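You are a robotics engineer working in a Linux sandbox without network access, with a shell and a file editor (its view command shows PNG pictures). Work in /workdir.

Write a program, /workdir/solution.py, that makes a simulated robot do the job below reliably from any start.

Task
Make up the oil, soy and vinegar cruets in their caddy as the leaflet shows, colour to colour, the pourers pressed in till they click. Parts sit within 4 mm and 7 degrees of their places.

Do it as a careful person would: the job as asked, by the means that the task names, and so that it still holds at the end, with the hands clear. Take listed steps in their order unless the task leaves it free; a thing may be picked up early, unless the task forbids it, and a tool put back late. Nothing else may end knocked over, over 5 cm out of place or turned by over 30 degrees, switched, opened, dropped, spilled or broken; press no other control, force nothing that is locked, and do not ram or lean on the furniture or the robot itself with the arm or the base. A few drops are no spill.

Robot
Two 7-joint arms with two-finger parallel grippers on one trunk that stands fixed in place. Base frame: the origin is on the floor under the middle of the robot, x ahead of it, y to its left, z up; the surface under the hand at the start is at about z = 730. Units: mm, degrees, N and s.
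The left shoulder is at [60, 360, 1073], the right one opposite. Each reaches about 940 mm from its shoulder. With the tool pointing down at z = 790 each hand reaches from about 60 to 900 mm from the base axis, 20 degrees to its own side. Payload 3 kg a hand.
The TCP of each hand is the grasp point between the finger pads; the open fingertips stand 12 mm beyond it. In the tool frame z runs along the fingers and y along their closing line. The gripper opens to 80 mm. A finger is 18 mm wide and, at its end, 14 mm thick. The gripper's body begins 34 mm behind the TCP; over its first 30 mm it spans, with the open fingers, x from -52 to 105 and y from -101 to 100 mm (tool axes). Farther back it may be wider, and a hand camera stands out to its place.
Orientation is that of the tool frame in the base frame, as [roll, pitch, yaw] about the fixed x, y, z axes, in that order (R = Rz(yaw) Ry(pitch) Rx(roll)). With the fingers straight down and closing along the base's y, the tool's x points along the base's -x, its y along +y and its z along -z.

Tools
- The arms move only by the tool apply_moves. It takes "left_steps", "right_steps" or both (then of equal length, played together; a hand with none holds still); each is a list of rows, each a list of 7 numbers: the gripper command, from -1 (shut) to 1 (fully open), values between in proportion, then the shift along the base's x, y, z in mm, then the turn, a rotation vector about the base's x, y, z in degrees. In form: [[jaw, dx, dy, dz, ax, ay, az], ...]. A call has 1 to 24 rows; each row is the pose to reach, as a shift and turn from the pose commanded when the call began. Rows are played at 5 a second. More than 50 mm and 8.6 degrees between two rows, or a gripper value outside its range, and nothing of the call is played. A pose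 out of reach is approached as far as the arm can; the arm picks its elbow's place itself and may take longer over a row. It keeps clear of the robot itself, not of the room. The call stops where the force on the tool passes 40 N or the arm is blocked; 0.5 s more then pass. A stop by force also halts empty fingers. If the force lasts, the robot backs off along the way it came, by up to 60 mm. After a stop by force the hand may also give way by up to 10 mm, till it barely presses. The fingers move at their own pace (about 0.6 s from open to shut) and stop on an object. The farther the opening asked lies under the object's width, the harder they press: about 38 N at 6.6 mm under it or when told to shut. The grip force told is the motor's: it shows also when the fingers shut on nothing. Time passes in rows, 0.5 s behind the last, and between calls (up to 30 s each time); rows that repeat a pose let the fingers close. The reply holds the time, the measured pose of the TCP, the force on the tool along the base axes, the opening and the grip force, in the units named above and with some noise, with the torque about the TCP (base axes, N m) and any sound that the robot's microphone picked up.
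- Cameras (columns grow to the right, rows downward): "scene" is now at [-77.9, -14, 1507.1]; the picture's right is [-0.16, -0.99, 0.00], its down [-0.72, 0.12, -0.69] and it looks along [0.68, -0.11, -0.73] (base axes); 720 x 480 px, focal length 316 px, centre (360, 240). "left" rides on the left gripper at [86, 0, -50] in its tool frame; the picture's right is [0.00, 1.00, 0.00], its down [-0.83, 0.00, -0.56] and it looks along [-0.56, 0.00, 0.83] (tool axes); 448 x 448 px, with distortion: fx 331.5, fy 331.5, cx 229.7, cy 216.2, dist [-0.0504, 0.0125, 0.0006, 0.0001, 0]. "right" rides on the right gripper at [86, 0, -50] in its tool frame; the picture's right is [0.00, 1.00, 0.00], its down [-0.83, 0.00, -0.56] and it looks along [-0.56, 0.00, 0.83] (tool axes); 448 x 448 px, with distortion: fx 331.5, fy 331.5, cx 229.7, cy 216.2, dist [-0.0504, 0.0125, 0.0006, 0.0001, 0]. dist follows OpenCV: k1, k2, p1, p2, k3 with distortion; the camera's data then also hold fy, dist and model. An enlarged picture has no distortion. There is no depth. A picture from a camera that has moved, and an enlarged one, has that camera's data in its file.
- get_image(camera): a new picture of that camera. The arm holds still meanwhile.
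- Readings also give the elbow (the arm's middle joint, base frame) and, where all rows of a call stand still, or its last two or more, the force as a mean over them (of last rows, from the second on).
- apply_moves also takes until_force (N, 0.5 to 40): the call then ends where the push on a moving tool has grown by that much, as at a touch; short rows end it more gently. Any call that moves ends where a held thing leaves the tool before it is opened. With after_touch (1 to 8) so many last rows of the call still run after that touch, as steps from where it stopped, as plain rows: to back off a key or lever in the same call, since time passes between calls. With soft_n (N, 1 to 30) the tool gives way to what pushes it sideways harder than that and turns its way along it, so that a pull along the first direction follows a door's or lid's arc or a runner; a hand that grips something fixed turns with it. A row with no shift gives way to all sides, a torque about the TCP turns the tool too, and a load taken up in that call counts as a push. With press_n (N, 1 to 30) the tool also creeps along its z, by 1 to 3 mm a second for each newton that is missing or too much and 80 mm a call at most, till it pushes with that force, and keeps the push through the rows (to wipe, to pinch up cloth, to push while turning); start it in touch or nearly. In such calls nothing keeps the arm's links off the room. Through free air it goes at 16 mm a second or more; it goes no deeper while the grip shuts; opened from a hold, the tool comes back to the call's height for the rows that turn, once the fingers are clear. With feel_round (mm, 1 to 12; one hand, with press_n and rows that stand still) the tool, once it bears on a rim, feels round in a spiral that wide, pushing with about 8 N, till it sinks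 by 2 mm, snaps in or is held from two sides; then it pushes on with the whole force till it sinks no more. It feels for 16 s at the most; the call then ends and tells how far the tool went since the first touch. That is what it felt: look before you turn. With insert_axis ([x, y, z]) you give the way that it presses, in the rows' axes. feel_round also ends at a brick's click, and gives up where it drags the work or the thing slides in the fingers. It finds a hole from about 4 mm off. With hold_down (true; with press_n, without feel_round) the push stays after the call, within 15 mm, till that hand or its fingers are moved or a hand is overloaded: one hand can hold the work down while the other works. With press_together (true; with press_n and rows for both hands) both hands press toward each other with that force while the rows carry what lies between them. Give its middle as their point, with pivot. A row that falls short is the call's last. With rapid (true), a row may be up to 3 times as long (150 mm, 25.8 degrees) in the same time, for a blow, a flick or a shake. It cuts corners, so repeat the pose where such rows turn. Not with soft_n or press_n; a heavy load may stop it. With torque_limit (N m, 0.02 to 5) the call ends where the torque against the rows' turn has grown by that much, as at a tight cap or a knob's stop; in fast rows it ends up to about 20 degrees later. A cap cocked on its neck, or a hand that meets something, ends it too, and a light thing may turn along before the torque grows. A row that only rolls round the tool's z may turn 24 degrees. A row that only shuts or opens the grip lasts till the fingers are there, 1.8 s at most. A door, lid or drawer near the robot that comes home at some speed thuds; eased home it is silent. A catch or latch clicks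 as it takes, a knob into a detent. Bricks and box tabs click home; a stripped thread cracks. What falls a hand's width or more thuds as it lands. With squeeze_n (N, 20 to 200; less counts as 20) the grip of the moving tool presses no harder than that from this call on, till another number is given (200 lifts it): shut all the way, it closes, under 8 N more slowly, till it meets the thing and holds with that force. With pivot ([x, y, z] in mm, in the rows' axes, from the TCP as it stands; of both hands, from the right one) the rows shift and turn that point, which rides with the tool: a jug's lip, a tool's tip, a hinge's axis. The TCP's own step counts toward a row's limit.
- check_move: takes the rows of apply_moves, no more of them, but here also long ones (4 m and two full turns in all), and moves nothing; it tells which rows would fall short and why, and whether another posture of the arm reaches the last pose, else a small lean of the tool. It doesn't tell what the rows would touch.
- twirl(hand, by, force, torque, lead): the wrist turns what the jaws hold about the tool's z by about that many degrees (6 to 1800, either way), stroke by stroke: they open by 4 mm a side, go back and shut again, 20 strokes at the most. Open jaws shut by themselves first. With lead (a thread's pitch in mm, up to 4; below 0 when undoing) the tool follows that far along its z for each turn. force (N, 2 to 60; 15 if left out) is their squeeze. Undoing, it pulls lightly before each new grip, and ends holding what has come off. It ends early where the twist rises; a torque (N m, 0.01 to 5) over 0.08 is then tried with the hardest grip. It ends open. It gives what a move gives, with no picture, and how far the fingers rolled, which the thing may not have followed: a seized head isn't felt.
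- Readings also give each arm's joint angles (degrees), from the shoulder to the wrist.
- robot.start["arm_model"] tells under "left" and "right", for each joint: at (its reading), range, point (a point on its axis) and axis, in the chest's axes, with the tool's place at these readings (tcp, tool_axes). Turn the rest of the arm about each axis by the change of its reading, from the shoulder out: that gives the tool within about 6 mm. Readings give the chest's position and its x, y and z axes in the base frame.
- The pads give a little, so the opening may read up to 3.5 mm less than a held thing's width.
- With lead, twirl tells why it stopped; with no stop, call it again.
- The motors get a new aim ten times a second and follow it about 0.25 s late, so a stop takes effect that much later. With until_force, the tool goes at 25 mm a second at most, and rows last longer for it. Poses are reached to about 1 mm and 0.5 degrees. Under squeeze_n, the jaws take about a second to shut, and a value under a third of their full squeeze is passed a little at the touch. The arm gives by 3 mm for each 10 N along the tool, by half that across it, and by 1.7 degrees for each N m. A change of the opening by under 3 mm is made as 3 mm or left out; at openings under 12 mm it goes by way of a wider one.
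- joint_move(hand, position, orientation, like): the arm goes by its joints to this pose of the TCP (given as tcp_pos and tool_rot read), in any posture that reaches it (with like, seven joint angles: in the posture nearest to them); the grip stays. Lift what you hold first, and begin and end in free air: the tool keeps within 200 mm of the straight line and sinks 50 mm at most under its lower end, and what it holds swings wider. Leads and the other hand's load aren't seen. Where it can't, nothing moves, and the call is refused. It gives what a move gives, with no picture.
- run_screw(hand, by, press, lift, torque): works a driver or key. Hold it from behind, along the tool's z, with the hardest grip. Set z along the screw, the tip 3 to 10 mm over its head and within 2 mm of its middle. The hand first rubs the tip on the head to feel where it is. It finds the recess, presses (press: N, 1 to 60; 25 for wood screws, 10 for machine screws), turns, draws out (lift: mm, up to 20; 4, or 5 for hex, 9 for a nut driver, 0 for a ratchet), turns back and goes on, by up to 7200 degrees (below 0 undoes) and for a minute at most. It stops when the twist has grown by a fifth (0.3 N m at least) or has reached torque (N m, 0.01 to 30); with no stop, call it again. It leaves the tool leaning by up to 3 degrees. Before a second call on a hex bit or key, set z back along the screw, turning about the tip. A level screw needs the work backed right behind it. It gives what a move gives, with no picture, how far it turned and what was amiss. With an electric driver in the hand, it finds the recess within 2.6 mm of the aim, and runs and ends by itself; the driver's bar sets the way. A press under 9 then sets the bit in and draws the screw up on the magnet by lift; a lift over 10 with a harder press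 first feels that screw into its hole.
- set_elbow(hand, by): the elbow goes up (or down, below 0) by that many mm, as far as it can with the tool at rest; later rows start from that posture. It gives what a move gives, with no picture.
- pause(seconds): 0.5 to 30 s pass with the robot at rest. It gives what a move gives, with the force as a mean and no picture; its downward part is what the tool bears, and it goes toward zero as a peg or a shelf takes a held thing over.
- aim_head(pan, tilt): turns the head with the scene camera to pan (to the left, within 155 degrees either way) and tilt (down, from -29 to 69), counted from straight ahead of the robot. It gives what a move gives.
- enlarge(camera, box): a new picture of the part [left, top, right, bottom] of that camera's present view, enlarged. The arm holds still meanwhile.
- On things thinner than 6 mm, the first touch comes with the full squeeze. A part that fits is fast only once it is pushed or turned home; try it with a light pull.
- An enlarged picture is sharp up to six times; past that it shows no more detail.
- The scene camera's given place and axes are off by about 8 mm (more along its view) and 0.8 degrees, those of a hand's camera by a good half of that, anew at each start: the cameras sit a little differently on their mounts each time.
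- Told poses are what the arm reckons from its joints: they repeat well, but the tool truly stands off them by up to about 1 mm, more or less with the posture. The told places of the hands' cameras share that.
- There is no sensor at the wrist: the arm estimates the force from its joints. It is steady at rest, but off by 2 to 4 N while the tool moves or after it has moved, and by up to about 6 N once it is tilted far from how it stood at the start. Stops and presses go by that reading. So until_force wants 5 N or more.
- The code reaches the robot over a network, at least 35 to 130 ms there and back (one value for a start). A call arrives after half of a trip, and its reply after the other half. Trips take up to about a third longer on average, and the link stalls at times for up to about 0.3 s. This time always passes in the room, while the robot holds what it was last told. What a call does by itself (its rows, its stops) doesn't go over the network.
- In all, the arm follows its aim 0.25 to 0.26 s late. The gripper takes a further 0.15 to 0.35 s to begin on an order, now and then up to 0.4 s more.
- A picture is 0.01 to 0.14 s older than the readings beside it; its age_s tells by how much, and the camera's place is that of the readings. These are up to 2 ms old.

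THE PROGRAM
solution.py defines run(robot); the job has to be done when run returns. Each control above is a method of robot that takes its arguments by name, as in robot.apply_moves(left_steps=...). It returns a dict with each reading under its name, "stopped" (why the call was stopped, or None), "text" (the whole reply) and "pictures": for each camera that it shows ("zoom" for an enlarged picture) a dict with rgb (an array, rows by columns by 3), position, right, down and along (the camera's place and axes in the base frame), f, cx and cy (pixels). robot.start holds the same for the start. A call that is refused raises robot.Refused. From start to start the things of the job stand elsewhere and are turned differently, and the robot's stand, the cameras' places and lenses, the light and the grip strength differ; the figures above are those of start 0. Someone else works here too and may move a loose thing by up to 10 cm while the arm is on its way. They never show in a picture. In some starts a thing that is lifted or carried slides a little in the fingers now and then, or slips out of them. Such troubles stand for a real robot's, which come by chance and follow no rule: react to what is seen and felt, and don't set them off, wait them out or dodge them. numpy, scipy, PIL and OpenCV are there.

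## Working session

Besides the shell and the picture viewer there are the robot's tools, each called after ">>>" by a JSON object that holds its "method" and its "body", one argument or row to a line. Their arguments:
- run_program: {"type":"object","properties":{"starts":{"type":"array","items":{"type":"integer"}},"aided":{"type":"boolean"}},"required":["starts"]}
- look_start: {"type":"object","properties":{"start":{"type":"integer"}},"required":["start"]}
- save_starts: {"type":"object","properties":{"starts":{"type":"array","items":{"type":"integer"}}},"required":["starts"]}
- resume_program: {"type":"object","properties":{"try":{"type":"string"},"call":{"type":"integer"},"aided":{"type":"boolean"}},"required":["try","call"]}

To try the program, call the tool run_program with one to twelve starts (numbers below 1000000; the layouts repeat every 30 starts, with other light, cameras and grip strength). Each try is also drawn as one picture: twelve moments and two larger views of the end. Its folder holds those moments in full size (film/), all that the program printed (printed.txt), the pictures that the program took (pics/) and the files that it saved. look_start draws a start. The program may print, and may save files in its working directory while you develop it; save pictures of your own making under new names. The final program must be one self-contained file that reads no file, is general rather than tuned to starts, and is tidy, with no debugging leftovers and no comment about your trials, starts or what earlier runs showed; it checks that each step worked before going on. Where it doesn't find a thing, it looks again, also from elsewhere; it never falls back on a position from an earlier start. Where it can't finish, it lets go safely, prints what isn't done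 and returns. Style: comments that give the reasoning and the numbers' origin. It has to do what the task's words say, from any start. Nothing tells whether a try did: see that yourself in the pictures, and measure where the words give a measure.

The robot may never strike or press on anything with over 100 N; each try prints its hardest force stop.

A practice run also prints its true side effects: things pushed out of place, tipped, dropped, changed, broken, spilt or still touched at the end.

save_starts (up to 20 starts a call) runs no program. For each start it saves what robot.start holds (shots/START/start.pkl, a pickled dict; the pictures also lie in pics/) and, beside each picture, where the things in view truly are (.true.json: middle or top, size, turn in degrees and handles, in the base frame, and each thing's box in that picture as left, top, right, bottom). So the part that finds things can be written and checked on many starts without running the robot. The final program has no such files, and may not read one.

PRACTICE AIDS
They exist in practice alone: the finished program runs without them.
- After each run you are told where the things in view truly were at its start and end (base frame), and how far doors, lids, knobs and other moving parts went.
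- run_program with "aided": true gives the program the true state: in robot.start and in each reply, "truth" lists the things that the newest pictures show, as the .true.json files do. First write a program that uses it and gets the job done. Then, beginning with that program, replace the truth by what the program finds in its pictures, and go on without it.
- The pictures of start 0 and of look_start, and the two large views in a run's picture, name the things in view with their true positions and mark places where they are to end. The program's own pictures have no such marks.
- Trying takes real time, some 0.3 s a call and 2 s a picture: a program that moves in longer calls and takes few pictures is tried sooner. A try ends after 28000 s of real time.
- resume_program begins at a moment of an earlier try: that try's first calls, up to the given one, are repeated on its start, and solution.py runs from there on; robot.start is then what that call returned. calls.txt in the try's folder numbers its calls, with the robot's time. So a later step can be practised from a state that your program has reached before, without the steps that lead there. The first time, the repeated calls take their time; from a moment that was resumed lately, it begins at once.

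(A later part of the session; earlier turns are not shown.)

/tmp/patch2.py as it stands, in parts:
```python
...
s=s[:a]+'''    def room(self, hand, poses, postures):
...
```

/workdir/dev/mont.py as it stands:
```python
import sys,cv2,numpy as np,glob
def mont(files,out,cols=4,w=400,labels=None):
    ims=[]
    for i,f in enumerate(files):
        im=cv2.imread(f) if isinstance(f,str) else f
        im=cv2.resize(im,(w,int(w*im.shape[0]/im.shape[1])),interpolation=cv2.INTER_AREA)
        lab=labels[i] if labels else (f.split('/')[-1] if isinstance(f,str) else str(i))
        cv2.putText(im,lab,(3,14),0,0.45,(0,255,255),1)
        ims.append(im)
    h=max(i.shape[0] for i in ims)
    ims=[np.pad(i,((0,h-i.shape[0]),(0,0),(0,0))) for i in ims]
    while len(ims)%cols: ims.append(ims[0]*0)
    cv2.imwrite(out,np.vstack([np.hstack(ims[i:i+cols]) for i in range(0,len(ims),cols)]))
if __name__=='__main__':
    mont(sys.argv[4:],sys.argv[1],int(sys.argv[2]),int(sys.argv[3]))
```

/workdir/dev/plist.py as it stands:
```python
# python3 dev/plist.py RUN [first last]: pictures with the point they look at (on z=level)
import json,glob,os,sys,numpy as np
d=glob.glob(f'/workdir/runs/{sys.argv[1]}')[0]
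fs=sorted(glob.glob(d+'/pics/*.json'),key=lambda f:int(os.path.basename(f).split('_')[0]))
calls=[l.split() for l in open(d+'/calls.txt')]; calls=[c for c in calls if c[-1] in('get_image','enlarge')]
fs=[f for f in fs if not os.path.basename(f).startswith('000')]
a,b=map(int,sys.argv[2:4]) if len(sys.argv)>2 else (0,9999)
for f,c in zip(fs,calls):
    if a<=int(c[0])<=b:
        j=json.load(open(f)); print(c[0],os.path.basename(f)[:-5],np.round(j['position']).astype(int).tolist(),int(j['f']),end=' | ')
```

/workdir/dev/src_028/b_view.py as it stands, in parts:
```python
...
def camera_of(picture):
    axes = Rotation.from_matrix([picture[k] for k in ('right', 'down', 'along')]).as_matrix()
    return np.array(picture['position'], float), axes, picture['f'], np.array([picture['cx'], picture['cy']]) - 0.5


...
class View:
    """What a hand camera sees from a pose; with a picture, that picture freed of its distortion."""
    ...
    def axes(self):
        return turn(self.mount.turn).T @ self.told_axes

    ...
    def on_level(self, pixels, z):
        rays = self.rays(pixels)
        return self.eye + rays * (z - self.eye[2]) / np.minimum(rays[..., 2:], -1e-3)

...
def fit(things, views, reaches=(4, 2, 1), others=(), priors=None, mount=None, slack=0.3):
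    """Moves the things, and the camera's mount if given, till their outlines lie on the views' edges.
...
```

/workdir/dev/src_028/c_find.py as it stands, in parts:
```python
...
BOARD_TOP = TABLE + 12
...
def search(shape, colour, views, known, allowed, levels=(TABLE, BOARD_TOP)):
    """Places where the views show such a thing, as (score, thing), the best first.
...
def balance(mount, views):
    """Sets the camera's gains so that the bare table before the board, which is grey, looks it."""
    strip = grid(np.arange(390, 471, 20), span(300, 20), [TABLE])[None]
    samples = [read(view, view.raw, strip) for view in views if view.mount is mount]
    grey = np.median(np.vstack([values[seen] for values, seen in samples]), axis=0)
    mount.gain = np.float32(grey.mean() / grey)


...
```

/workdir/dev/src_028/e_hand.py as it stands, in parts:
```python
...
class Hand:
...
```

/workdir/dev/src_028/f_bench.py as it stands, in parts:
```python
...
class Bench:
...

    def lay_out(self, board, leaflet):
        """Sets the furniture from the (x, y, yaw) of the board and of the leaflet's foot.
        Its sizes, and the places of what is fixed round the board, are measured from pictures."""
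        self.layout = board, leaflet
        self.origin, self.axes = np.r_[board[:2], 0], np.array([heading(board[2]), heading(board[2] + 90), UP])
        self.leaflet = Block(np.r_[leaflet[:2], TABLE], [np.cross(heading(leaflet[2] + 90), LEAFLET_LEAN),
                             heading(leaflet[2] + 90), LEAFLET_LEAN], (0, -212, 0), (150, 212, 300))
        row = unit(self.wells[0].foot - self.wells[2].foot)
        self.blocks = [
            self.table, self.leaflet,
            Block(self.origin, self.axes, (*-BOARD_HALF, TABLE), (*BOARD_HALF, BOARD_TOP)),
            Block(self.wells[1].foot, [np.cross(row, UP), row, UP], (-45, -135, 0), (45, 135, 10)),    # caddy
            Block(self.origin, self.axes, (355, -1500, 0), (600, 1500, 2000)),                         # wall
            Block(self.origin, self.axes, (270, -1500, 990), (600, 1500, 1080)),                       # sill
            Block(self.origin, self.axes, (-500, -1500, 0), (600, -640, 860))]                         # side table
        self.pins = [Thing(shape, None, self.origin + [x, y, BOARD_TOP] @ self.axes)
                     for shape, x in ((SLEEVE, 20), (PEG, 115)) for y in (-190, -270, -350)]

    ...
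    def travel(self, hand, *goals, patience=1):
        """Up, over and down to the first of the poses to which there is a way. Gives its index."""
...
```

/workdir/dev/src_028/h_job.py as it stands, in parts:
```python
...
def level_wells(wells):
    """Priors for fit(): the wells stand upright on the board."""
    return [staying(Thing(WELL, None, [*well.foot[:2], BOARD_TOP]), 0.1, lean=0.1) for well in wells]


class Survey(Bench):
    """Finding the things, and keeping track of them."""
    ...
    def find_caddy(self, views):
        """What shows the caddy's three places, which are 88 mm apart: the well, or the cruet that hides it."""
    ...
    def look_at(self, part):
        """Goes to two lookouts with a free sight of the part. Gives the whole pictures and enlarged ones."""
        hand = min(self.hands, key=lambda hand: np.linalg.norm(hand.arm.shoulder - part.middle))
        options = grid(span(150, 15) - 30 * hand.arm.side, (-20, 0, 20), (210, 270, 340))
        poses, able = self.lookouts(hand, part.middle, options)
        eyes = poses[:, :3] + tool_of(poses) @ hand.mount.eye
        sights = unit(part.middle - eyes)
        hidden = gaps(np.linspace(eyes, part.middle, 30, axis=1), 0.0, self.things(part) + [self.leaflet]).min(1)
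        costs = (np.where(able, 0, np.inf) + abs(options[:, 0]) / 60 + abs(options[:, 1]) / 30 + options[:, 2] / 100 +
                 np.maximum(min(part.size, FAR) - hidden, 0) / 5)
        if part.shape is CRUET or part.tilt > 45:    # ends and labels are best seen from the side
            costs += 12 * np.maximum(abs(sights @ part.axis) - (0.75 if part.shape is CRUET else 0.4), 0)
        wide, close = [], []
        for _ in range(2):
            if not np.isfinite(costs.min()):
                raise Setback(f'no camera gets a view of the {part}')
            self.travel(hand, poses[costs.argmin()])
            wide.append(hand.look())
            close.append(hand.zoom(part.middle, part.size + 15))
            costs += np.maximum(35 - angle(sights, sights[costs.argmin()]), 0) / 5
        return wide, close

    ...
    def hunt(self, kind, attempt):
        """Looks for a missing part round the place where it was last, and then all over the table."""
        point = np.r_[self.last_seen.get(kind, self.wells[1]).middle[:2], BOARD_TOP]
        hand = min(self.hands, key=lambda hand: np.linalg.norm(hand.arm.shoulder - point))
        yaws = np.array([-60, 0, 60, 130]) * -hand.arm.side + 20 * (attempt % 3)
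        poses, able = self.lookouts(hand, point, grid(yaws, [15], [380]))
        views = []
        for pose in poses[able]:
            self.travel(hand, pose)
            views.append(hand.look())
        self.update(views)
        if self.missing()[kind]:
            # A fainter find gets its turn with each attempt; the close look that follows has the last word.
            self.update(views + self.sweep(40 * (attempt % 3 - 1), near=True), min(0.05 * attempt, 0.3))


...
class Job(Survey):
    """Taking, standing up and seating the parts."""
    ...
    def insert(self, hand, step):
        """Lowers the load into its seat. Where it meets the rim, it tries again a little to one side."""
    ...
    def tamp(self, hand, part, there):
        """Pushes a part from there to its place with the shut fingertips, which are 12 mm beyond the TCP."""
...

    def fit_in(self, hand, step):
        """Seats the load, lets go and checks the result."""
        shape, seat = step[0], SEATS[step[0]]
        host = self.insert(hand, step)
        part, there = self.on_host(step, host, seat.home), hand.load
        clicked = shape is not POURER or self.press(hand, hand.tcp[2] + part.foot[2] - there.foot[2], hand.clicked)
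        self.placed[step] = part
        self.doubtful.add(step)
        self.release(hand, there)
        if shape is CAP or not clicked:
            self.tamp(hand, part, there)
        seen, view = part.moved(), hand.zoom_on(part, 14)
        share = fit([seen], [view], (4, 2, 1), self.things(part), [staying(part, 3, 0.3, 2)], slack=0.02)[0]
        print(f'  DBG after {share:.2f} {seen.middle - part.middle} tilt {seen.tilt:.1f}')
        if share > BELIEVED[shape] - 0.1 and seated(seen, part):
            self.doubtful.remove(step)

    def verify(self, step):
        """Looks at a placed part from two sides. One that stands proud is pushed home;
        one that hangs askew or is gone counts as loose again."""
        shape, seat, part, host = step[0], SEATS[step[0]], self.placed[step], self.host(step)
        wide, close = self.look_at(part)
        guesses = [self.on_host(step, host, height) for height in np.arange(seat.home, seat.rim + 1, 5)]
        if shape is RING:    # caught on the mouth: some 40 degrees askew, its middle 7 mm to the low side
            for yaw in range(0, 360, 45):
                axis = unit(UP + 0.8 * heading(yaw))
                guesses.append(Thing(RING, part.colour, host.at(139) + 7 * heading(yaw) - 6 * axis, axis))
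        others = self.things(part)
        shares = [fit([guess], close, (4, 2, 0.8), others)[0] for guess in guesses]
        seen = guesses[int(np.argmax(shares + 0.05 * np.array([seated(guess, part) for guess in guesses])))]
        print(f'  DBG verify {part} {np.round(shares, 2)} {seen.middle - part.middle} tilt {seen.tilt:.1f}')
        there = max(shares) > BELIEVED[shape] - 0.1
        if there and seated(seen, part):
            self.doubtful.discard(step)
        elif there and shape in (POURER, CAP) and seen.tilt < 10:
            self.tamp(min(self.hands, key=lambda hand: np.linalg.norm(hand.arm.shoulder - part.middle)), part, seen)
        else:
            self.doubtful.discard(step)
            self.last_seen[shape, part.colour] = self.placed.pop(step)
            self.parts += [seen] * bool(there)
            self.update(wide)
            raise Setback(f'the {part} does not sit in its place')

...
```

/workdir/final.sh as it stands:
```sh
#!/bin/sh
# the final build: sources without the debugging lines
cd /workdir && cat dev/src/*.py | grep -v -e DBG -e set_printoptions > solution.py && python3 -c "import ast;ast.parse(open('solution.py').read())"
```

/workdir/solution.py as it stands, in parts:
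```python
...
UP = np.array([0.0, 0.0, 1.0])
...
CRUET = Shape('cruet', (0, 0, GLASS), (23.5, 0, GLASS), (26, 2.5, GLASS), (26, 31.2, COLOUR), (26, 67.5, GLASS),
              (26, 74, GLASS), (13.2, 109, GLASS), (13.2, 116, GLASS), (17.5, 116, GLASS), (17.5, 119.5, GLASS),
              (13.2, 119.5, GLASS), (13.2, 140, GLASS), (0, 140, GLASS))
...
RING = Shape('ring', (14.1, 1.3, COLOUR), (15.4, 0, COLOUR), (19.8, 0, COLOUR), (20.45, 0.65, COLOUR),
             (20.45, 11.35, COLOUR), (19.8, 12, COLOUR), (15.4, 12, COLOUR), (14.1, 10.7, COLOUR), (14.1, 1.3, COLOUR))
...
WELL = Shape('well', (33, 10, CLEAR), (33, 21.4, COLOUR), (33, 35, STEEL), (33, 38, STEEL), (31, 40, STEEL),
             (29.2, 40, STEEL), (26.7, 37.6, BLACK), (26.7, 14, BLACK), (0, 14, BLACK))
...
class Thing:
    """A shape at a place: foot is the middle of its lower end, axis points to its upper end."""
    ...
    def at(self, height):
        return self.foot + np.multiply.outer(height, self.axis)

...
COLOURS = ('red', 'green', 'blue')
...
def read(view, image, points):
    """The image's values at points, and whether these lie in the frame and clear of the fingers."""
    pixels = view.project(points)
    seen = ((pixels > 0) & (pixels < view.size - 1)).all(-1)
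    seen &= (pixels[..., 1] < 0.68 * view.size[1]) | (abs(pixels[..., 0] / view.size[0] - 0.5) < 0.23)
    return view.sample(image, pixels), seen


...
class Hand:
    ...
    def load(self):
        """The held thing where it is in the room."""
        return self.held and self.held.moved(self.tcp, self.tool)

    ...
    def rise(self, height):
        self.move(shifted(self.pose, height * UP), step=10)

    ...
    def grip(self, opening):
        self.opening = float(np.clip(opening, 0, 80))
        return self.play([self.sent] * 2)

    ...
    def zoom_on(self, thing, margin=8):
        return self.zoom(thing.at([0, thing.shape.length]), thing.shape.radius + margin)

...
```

View /tmp/m.png

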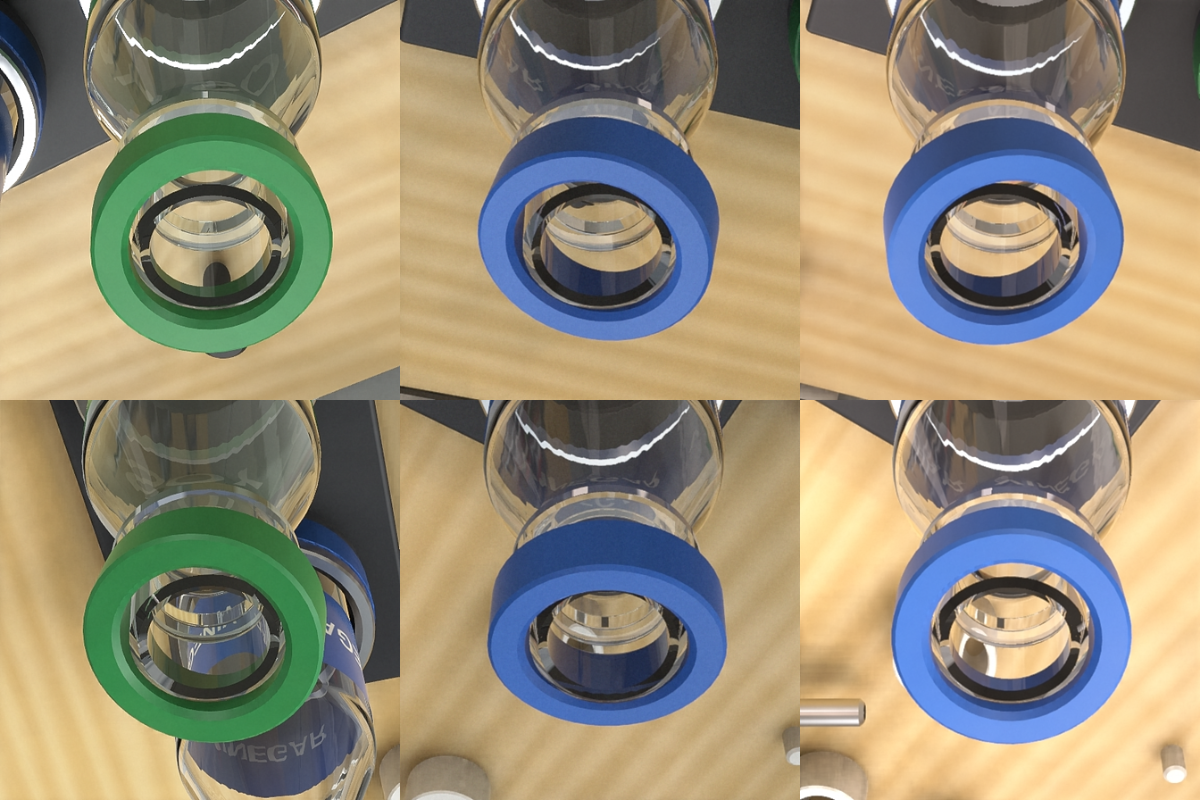

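```bash
cd /workdir && cat > /tmp/patch3.py <<'E'
p='/workdir/dev/src/h_job.py'; s=open(p).read()
def sub(old,new):
    global s
    assert s.count(old)==1,(old,s.count(old)); s=s.replace(old,new)
sub('''    def fit_in(self, hand, step):
''','''    def nudge(self, hand, ring, cruet):
        """Presses a ring that has jammed askew on the end of the neck level with the mouth, from where it drops.
        Pulling it off instead would squeeze it onto the neck, and might lift the cruet."""
        mouth, lean = cruet.at(CRUET.length), np.degrees(np.arctan2(ring.axis[1], ring.axis[0]))
        bearing = hand.arm.bearing(mouth)
        hand.grip(20)    # the fingertips, 14 mm thick, then cover its wall on both sides; one is on the high side
        self.travel(hand, *(np.r_[mouth + 38 * UP, 0, 0, bearing + yaw] for yaw in ((lean - bearing) % 180 - 90, 0)))
        hand.feel(np.r_[hand.sent[:2], mouth[2] + 12, hand.sent[3:]], 10, 1.5)
        hand.rise(30)

    def fit_in(self, hand, step):
''')
sub('''    def verify(self, step):
        """Looks at a placed part from two sides. One that stands proud is pushed home;
        one that hangs askew or is gone counts as loose again."""
''','''    def verify(self, step, nudged=False):
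        """Looks at a placed part from two sides. One that stands proud is pushed home;
        one that hangs far askew or is gone counts as loose again."""
''')
sub('''            self.tamp(min(self.hands, key=lambda hand: np.linalg.norm(hand.arm.shoulder - part.middle)), part, seen)
''','''            self.tamp(self.nearer_hand(part.middle), part, seen)
        elif there and shape is RING and seen.tilt < 25 and not nudged:
            self.nudge(self.nearer_hand(part.middle), seen, host)
            self.verify(step, nudged=True)
''')
sub('hand = min(self.hands, key=lambda hand: np.linalg.norm(hand.arm.shoulder - part.middle))','hand = self.nearer_hand(part.middle)')
sub('hand = min(self.hands, key=lambda hand: np.linalg.norm(hand.arm.shoulder - point))','hand = self.nearer_hand(point)')
open(p,'w').write(s)
p='/workdir/dev/src/f_bench.py'; s=open(p).read()
sub('''    def lay_out(self, board, leaflet):
''','''    def nearer_hand(self, point):
        return min(self.hands, key=lambda hand: np.linalg.norm(hand.arm.shoulder - point))

    def lay_out(self, board, leaflet):
''')
open(p,'w').write(s)
E
python3 /tmp/patch3.py && ./final.sh && awk 'length>120 {print FNR": "length}' solution.py
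cat > dev/mknudge.py <<'E'
# test driver for resume_program: nudges the lodged ring of a recorded try
import pickle,sys,numpy as np
st=pickle.load(open('/workdir/shots/0/start.pkl','rb'))
plain=lambda o:{k:plain(v) for k,v in o.items()} if isinstance(o,dict) else np.asarray(o).tolist()
fixed={k:plain(st[k]) for k in('arm_model','chest position','chest axes')}
src=open('/workdir/solution.py').read()
open('/workdir/solution.py','w').write(src+f'''

FIXED = {fixed!r}
def run(robot):
    class P:
        Refused = robot.Refused
        def __getattr__(s, n): return getattr(robot, n)
    p = P(); r = robot.pause(seconds=0.5)
    p.start = {{**FIXED, **r, 'pictures': {{h: robot.get_image(camera=h)['pictures'][h] for h in ('left', 'right')}}}}
    J = Job(p)
    if r['left_tcp_pos'][1] < 400: cy, index, axis = 30, 1, [-0.13, 0.13, 0.98]
    elif r['right_tcp_pos'][1] < {sys.argv[1]}: cy, index, axis = -120, 2, [0.08, -0.18, 0.98]
    else: cy, index, axis = -70, 2, [-0.06, 0.15, 0.99]
    J.wells = [Thing(WELL, k, [653, cy + d, 742]) for k, d in zip(COLOURS, (88, 0, -88))]
    J.lay_out(np.array([673., cy, 0]), np.array([847., cy - 300, 0]))
    for w in J.wells: J.placed[CRUET, w.colour] = Thing(CRUET, w.colour, w.at(14))
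    host = J.placed[CRUET, COLOURS[index]]
    part = J.placed[RING, host.colour] = Thing(RING, host.colour, host.at(120))
    hand = J.nearer_hand(part.middle)
    feel = hand.feel
    def told(*a):
        stopped = feel(*a); print(cy, hand.side, hand.pose, 'tip over mouth', hand.tcp[2] - 12 - 896, stopped); return stopped
    hand.feel = told
    J.nudge(hand, Thing(RING, host.colour, host.at(134), axis), host)
    hand.zoom_on(part, 14)
''')
E
python3 dev/mknudge.py -9999
```

```text
(no output)
```

>>> {"method": "resume_program", "body": {
  "try": "028_start65",
  "call": 230
}}

```text
start 65: the program ran to its end; ended at 435 s after 10 calls; force stops 0; side effects: none; picture: runs/029_start65/film.png
truly, at the start (base frame, mm): oil cruet middle [728.0, 426.0, 812.0], turned -90.0 degrees; drip ring middle [536.0, -148.0, 748.0], turned -23.0 degrees; dust cap middle [774.0, -27.0, 757.0], turned -35.0 degrees; soy cruet middle [782.0, 282.0, 812.0], turned -106.0 degrees; drip ring middle [580.0, -363.0, 748.0], turned -31.0 degrees; dust cap middle [819.0, -244.0, 757.0], turned -90.0 degrees; vinegar cruet middle [555.0, 189.0, 812.0], turned 123.0 degrees; drip ring middle [511.0, -373.0, 744.0], turned 13.0 degrees; dust cap middle [720.0, -241.0, 757.0], turned 83.0 degrees; pourer middle [875.0, -8.0, 746.0], turned -68.0 degrees; pourer middle [669.0, -222.0, 758.0], turned -28.0 degrees; pourer middle [649.0, -329.0, 759.0], turned 136.0 degrees; bottle caddy middle [653.0, 30.0, 762.0], turned -90.0 degrees; long bamboo board middle [673.0, 30.0, 745.0], turned -90.0 degrees; cruet leaflet middle [943.0, -270.0, 863.0], turned -90.0 degrees
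truly, at the end (base frame, mm): oil cruet middle [653.0, 119.0, 826.0], turned -105.0 degrees; drip ring middle [652.0, 118.0, 882.0], turned -16.0 degrees; dust cap middle [774.0, -27.0, 757.0], turned -35.0 degrees; soy cruet middle [653.0, 29.0, 826.0], turned -136.0 degrees; drip ring middle [654.0, 29.0, 882.0], turned 10.0 degrees; dust cap middle [819.0, -244.0, 757.0], turned -90.0 degrees; vinegar cruet middle [652.0, -58.0, 826.0], turned 107.0 degrees; drip ring middle [511.0, -373.0, 744.0], turned 13.0 degrees; dust cap middle [720.0, -241.0, 757.0], turned 83.0 degrees; pourer middle [397.0, -3.0, 746.0], turned 4.0 degrees; pourer middle [670.0, -222.0, 758.0], turned -28.0 degrees; pourer middle [649.0, -329.0, 759.0], turned 136.0 degrees; bottle caddy middle [653.0, 30.0, 762.0], turned -90.0 degrees; long bamboo board middle [673.0, 30.0, 745.0], turned -90.0 degrees; green tray middle [423.0, -735.0, 745.0], turned -90.0 degrees; cruet leaflet middle [943.0, -270.0, 863.0], turned -90.0 degrees
30 left [6.53100000e+02 3.05000000e+01 9.08600000e+02 7.05871571e-02
 7.08339838e-02 4.51000000e+01] tip over mouth 0.6000000000000227 None
```

>>> {"method": "resume_program", "body": {
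  "try": "028_start70",
  "call": 256
}}

```text
start 70: the program ran to its end; ended at 475 s after 9 calls; force stops 0; side effects: none; picture: runs/030_start70/film.png
truly, at the start (base frame, mm): oil cruet middle [695.0, 293.0, 812.0], turned -164.0 degrees; drip ring middle [556.0, -108.0, 748.0], turned 150.0 degrees; dust cap middle [796.0, -197.0, 757.0], turned -10.0 degrees; soy cruet middle [755.0, 194.0, 812.0], turned 153.0 degrees; drip ring middle [510.0, -327.0, 748.0], turned 99.0 degrees; dust cap middle [740.0, -331.0, 757.0], turned -98.0 degrees; vinegar cruet middle [513.0, 54.0, 812.0], turned 103.0 degrees; drip ring middle [580.0, -441.0, 748.0], turned 29.0 degrees; dust cap middle [746.0, -385.0, 757.0], turned 173.0 degrees; pourer middle [873.0, -56.0, 746.0], turned -101.0 degrees; pourer middle [662.0, -317.0, 758.0], turned -146.0 degrees; pourer middle [757.0, -446.0, 758.0], turned -3.0 degrees; bottle caddy middle [653.0, -70.0, 762.0], turned -90.0 degrees; long bamboo board middle [673.0, -70.0, 745.0], turned -90.0 degrees
truly, at the end (base frame, mm): oil cruet middle [653.0, 18.0, 826.0], turned 166.0 degrees; drip ring middle [654.0, 18.0, 882.0], turned 143.0 degrees; dust cap middle [796.0, -197.0, 757.0], turned -10.0 degrees; soy cruet middle [654.0, -69.0, 826.0], turned 138.0 degrees; drip ring middle [653.0, -69.0, 882.0], turned 136.0 degrees; dust cap middle [740.0, -331.0, 757.0], turned -98.0 degrees; vinegar cruet middle [654.0, -158.0, 826.0], turned 73.0 degrees; drip ring middle [654.0, -158.0, 882.0], turned 65.0 degrees; dust cap middle [746.0, -385.0, 757.0], turned 173.0 degrees; pourer middle [466.0, -85.0, 747.0], turned -4.0 degrees; pourer middle [657.0, -309.0, 759.0], turned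 124.0 degrees; pourer middle [757.0, -437.0, 759.0], turned 87.0 degrees; bottle caddy middle [653.0, -70.0, 762.0], turned -90.0 degrees; long bamboo board middle [673.0, -70.0, 745.0], turned -90.0 degrees; cruet leaflet middle [943.0, -370.0, 863.0], turned -90.0 degrees
-70 right [ 6.53200000e+02 -1.58100000e+02  9.08300000e+02 -2.22801134e-01
  1.89634908e-02  2.17001745e+01] tip over mouth 0.2999999999999545 None
```

```bash
cd /workdir && ./final.sh && grep -c -E "FIXED|DBG" solution.py; tail -12 solution.py; python3 dev/plist.py 028_start129 84 135
```

```text
0
            step = min((step for step in todo if step[0] is todo[0][0]), key=lambda step: tries[step] // 4)
            self.attempt(self.advance, step, tries[step])
            tries[step] += 1


def run(robot):
    job = Job(robot)
    job.work()
    for hand in job.hands:
        job.attempt(job.park, hand)
    for shape, colour in job.undone():
        print(f'Not done: the {shape.name} of the {colour} set is not in its place.')
84 103_left [653, 298, 934] 331 | 85 104_zoom [653, 298, 934] 491 | 88 108_zoom [648, 169, 960] 470 | 93 113_zoom [648, 169, 951] 326 | 97 118_zoom [595, -70, 997] 328 | 98 119_zoom [595, -70, 997] 1053 | 103 124_zoom [595, -70, 981] 459 | 107 129_right [498, -106, 934] 331 | 108 130_zoom [498, -106, 934] 534 | 110 132_right [481, 24, 935] 331 | 111 133_zoom [481, 24, 935] 536 | 115 138_zoom [572, -63, 960] 550 | 120 143_zoom [571, -63, 950] 400 | 124 148_zoom [550, -207, 996] 401 | 125 149_zoom [550, -207, 996] 1134 | 130 154_zoom [366, -203, 934] 400 | 
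```

```bash
cd /workdir && python3 - <<'E'
import sys; sys.path.insert(0,'/workdir/dev')
from mont import mont
d='/workdir/runs/028_start129/pics/'
mont([d+f'{n}_zoom.png' for n in (119,148,149)],'/tmp/m.png',3,400)
E
python3 dev/plist.py 028_start129 135 215
```

```text
138 163_left [364, 600, 1140] 331 | 140 165_left [365, 360, 1141] 331 | 142 167_left [365, 120, 1140] 331 | 144 170_left [587, 121, 1137] 331 | 146 172_left [587, 361, 1136] 331 | 148 174_left [587, 601, 1137] 331 | 152 178_right [364, -599, 1140] 331 | 154 180_right [365, -359, 1139] 331 | 156 183_right [365, -119, 1140] 331 | 158 185_right [587, -120, 1136] 331 | 160 187_right [588, -361, 1136] 331 | 162 189_right [588, -600, 1136] 331 | 164 191_right [335, -215, 974] 331 | 165 192_zoom [335, -215, 974] 536 | 167 195_right [390, -324, 922] 331 | 168 196_zoom [390, -324, 922] 536 | 172 200_zoom [394, -79, 933] 408 | 177 206_zoom [394, -78, 924] 318 | 180 209_zoom [589, -152, 980] 318 | 181 210_zoom [589, -152, 980] 932 | 186 215_zoom [588, -153, 966] 402 | 190 220_right [313, -150, 929] 331 | 191 221_zoom [313, -150, 929] 534 | 193 223_right [308, -5, 930] 331 | 194 224_zoom [308, -5, 930] 536 | 197 227_zoom [319, -78, 844] 318 | 202 233_zoom [319, -78, 817] 318 | 206 237_zoom [472, -61, 906] 318 | 212 243_right [345, -151, 974] 331 | 213 244_zoom [345, -151, 974] 538 | 215 247_right [272, -54, 923] 331 | 
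```

View /tmp/m.png

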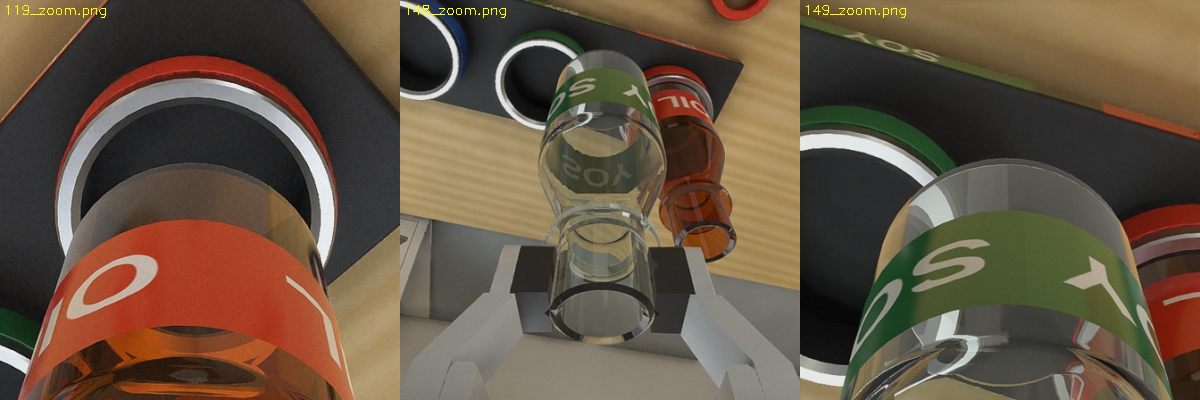

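```bash
cd /workdir && cat > /tmp/w129.py <<'E'
exec(open('/workdir/dev/dv.py').read())
d='/workdir/runs/028_start129'
def pic(f):
    j=json.load(open(f)); j['rgb']=cv2.imread(f[:-4]+'png')[:,:,::-1]; return j
st=pickle.load(open('/workdir/shots/9/start.pkl','rb'))
M={h:Hand(type('R',(),{'start':st}),h).mount for h in('left','right')}
def view(f,side):
    j=pic(f); m=M[side]; eye,axes,_,_=camera_of(j); tool=axes.T@m.axes; v=View(m,eye-tool@m.eye,tool,80,None,j); v.file=f; return v
fs=sorted((f for f in glob.glob(d+'/pics/*.json') if not os.path.basename(f).startswith('000')),key=lambda f:int(os.path.basename(f).split('_')[0]))
S=[view(f,f.split('_')[-1][:-5]) for f in fs[:12]]
Z=[]
for f in fs[12:]:
    if 'zoom' not in f: break
    Z.append(f)
print([(os.path.basename(f),np.round(json.load(open(f))['position']).tolist()) for f in Z])
v=view(d+'/pics/149_zoom.json','right'); print('centre of 149 on z=768',v.on_level(v.size/2,768.))
for h in M: balance(M[h],S)
J=Survey.__new__(Survey); J.placed={}
W=J.find_caddy(S); print('found',*[w.foot for w in W])
for h in M:
    sh=fit(W,[v for v in S if v.mount is M[h]],(8,4,2),(),level_wells(W),M[h]); print(h,*[w.foot for w in W],np.round(sh,2),M[h].shift,M[h].turn)
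for c in COLOURS: print(c,[(round(s,2),t.foot.round()) for s,t in search(WELL,c,S,[],lambda p:400<p[0]<1000 and abs(p[1])<600,(BOARD_TOP,))[:3]])
E
OMP_NUM_THREADS=1 python3 /tmp/w129.py
```

```text
[('038_zoom.json', [504.0, -225.0, 992.0]), ('040_zoom.json', [359.0, -122.0, 976.0]), ('044_zoom.json', [582.0, 67.0, 940.0]), ('048_zoom.json', [706.0, 23.0, 1058.0]), ('052_zoom.json', [553.0, -102.0, 991.0]), ('055_zoom.json', [376.0, -122.0, 975.0]), ('057_zoom.json', [571.0, -240.0, 1070.0]), ('061_zoom.json', [482.0, -396.0, 941.0]), ('065_zoom.json', [611.0, -416.0, 1058.0]), ('067_zoom.json', [779.0, -334.0, 963.0])]
centre of 149 on z=768 [ 628.02 -185.41  768.  ]
found [ 650.66 -130.    738.  ] [ 650.74 -216.3   738.  ] [ 649.59 -303.93  738.  ]
left [ 651.9  -136.42  742.  ] [ 634.07 -198.56  742.  ] [ 649.59 -303.93  742.  ] [0.74 0.17 0.  ] [-0.22 -2.48  5.23] [0.14 0.18 0.09]
right [ 652.49 -131.16  742.  ] [ 633.09 -196.15  742.  ] [ 652.39 -307.12  742.  ] [0.73 0.1  0.73] [-0.61  3.51 -8.14] [-0.01 -0.21 -0.34]
red [(np.float64(0.73), array([ 650., -132.,  746.])), (np.float64(0.2), array([739., 144., 746.])), (np.float64(0.16), array([ 847., -491.,  738.]))]
green [(np.float64(0.78), array([ 653., -218.,  742.])), (np.float64(0.14), array([ 896., -492.,  738.])), (np.float64(0.13), array([656., -17., 746.]))]
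blue [(np.float64(0.79), array([ 652., -307.,  742.])), (np.float64(0.16), array([ 881., -545.,  742.]))]
```

```bash
cd /workdir && ls && cat final.sh && wc -l dev/src/*.py && cat /tmp/w129.py
```

```text
build.sh
dev
final.sh
pics
runs
shots
solution.py
start0
tab.py
#!/bin/sh
# the final build: sources without the debugging lines
cd /workdir && cat dev/src/*.py | grep -v -e DBG -e set_printoptions > solution.py && python3 -c "import ast;ast.parse(open('solution.py').read())"
   182 dev/src/a_shapes.py
   225 dev/src/b_view.py
   194 dev/src/c_find.py
   162 dev/src/d_body.py
   151 dev/src/e_hand.py
   153 dev/src/f_bench.py
   134 dev/src/g_plan.py
   633 dev/src/h_job.py
  1834 total
exec(open('/workdir/dev/dv.py').read())
d='/workdir/runs/028_start129'
def pic(f):
    j=json.load(open(f)); j['rgb']=cv2.imread(f[:-4]+'png')[:,:,::-1]; return j
st=pickle.load(open('/workdir/shots/9/start.pkl','rb'))
M={h:Hand(type('R',(),{'start':st}),h).mount for h in('left','right')}
def view(f,side):
    j=pic(f); m=M[side]; eye,axes,_,_=camera_of(j); tool=axes.T@m.axes; v=View(m,eye-tool@m.eye,tool,80,None,j); v.file=f; return v
fs=sorted((f for f in glob.glob(d+'/pics/*.json') if not os.path.basename(f).startswith('000')),key=lambda f:int(os.path.basename(f).split('_')[0]))
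S=[view(f,f.split('_')[-1][:-5]) for f in fs[:12]]
Z=[]
for f in fs[12:]:
    if 'zoom' not in f: break
    Z.append(f)
print([(os.path.basename(f),np.round(json.load(open(f))['position']).tolist()) for f in Z])
v=view(d+'/pics/149_zoom.json','right'); print('centre of 149 on z=768',v.on_level(v.size/2,768.))
for h in M: balance(M[h],S)
J=Survey.__new__(Survey); J.placed={}
W=J.find_caddy(S); print('found',*[w.foot for w in W])
for h in M:
    sh=fit(W,[v for v in S if v.mount is M[h]],(8,4,2),(),level_wells(W),M[h]); print(h,*[w.foot for w in W],np.round(sh,2),M[h].shift,M[h].turn)
for c in COLOURS: print(c,[(round(s,2),t.foot.round()) for s,t in search(WELL,c,S,[],lambda p:400<p[0]<1000 and abs(p[1])<600,(BOARD_TOP,))[:3]])
```

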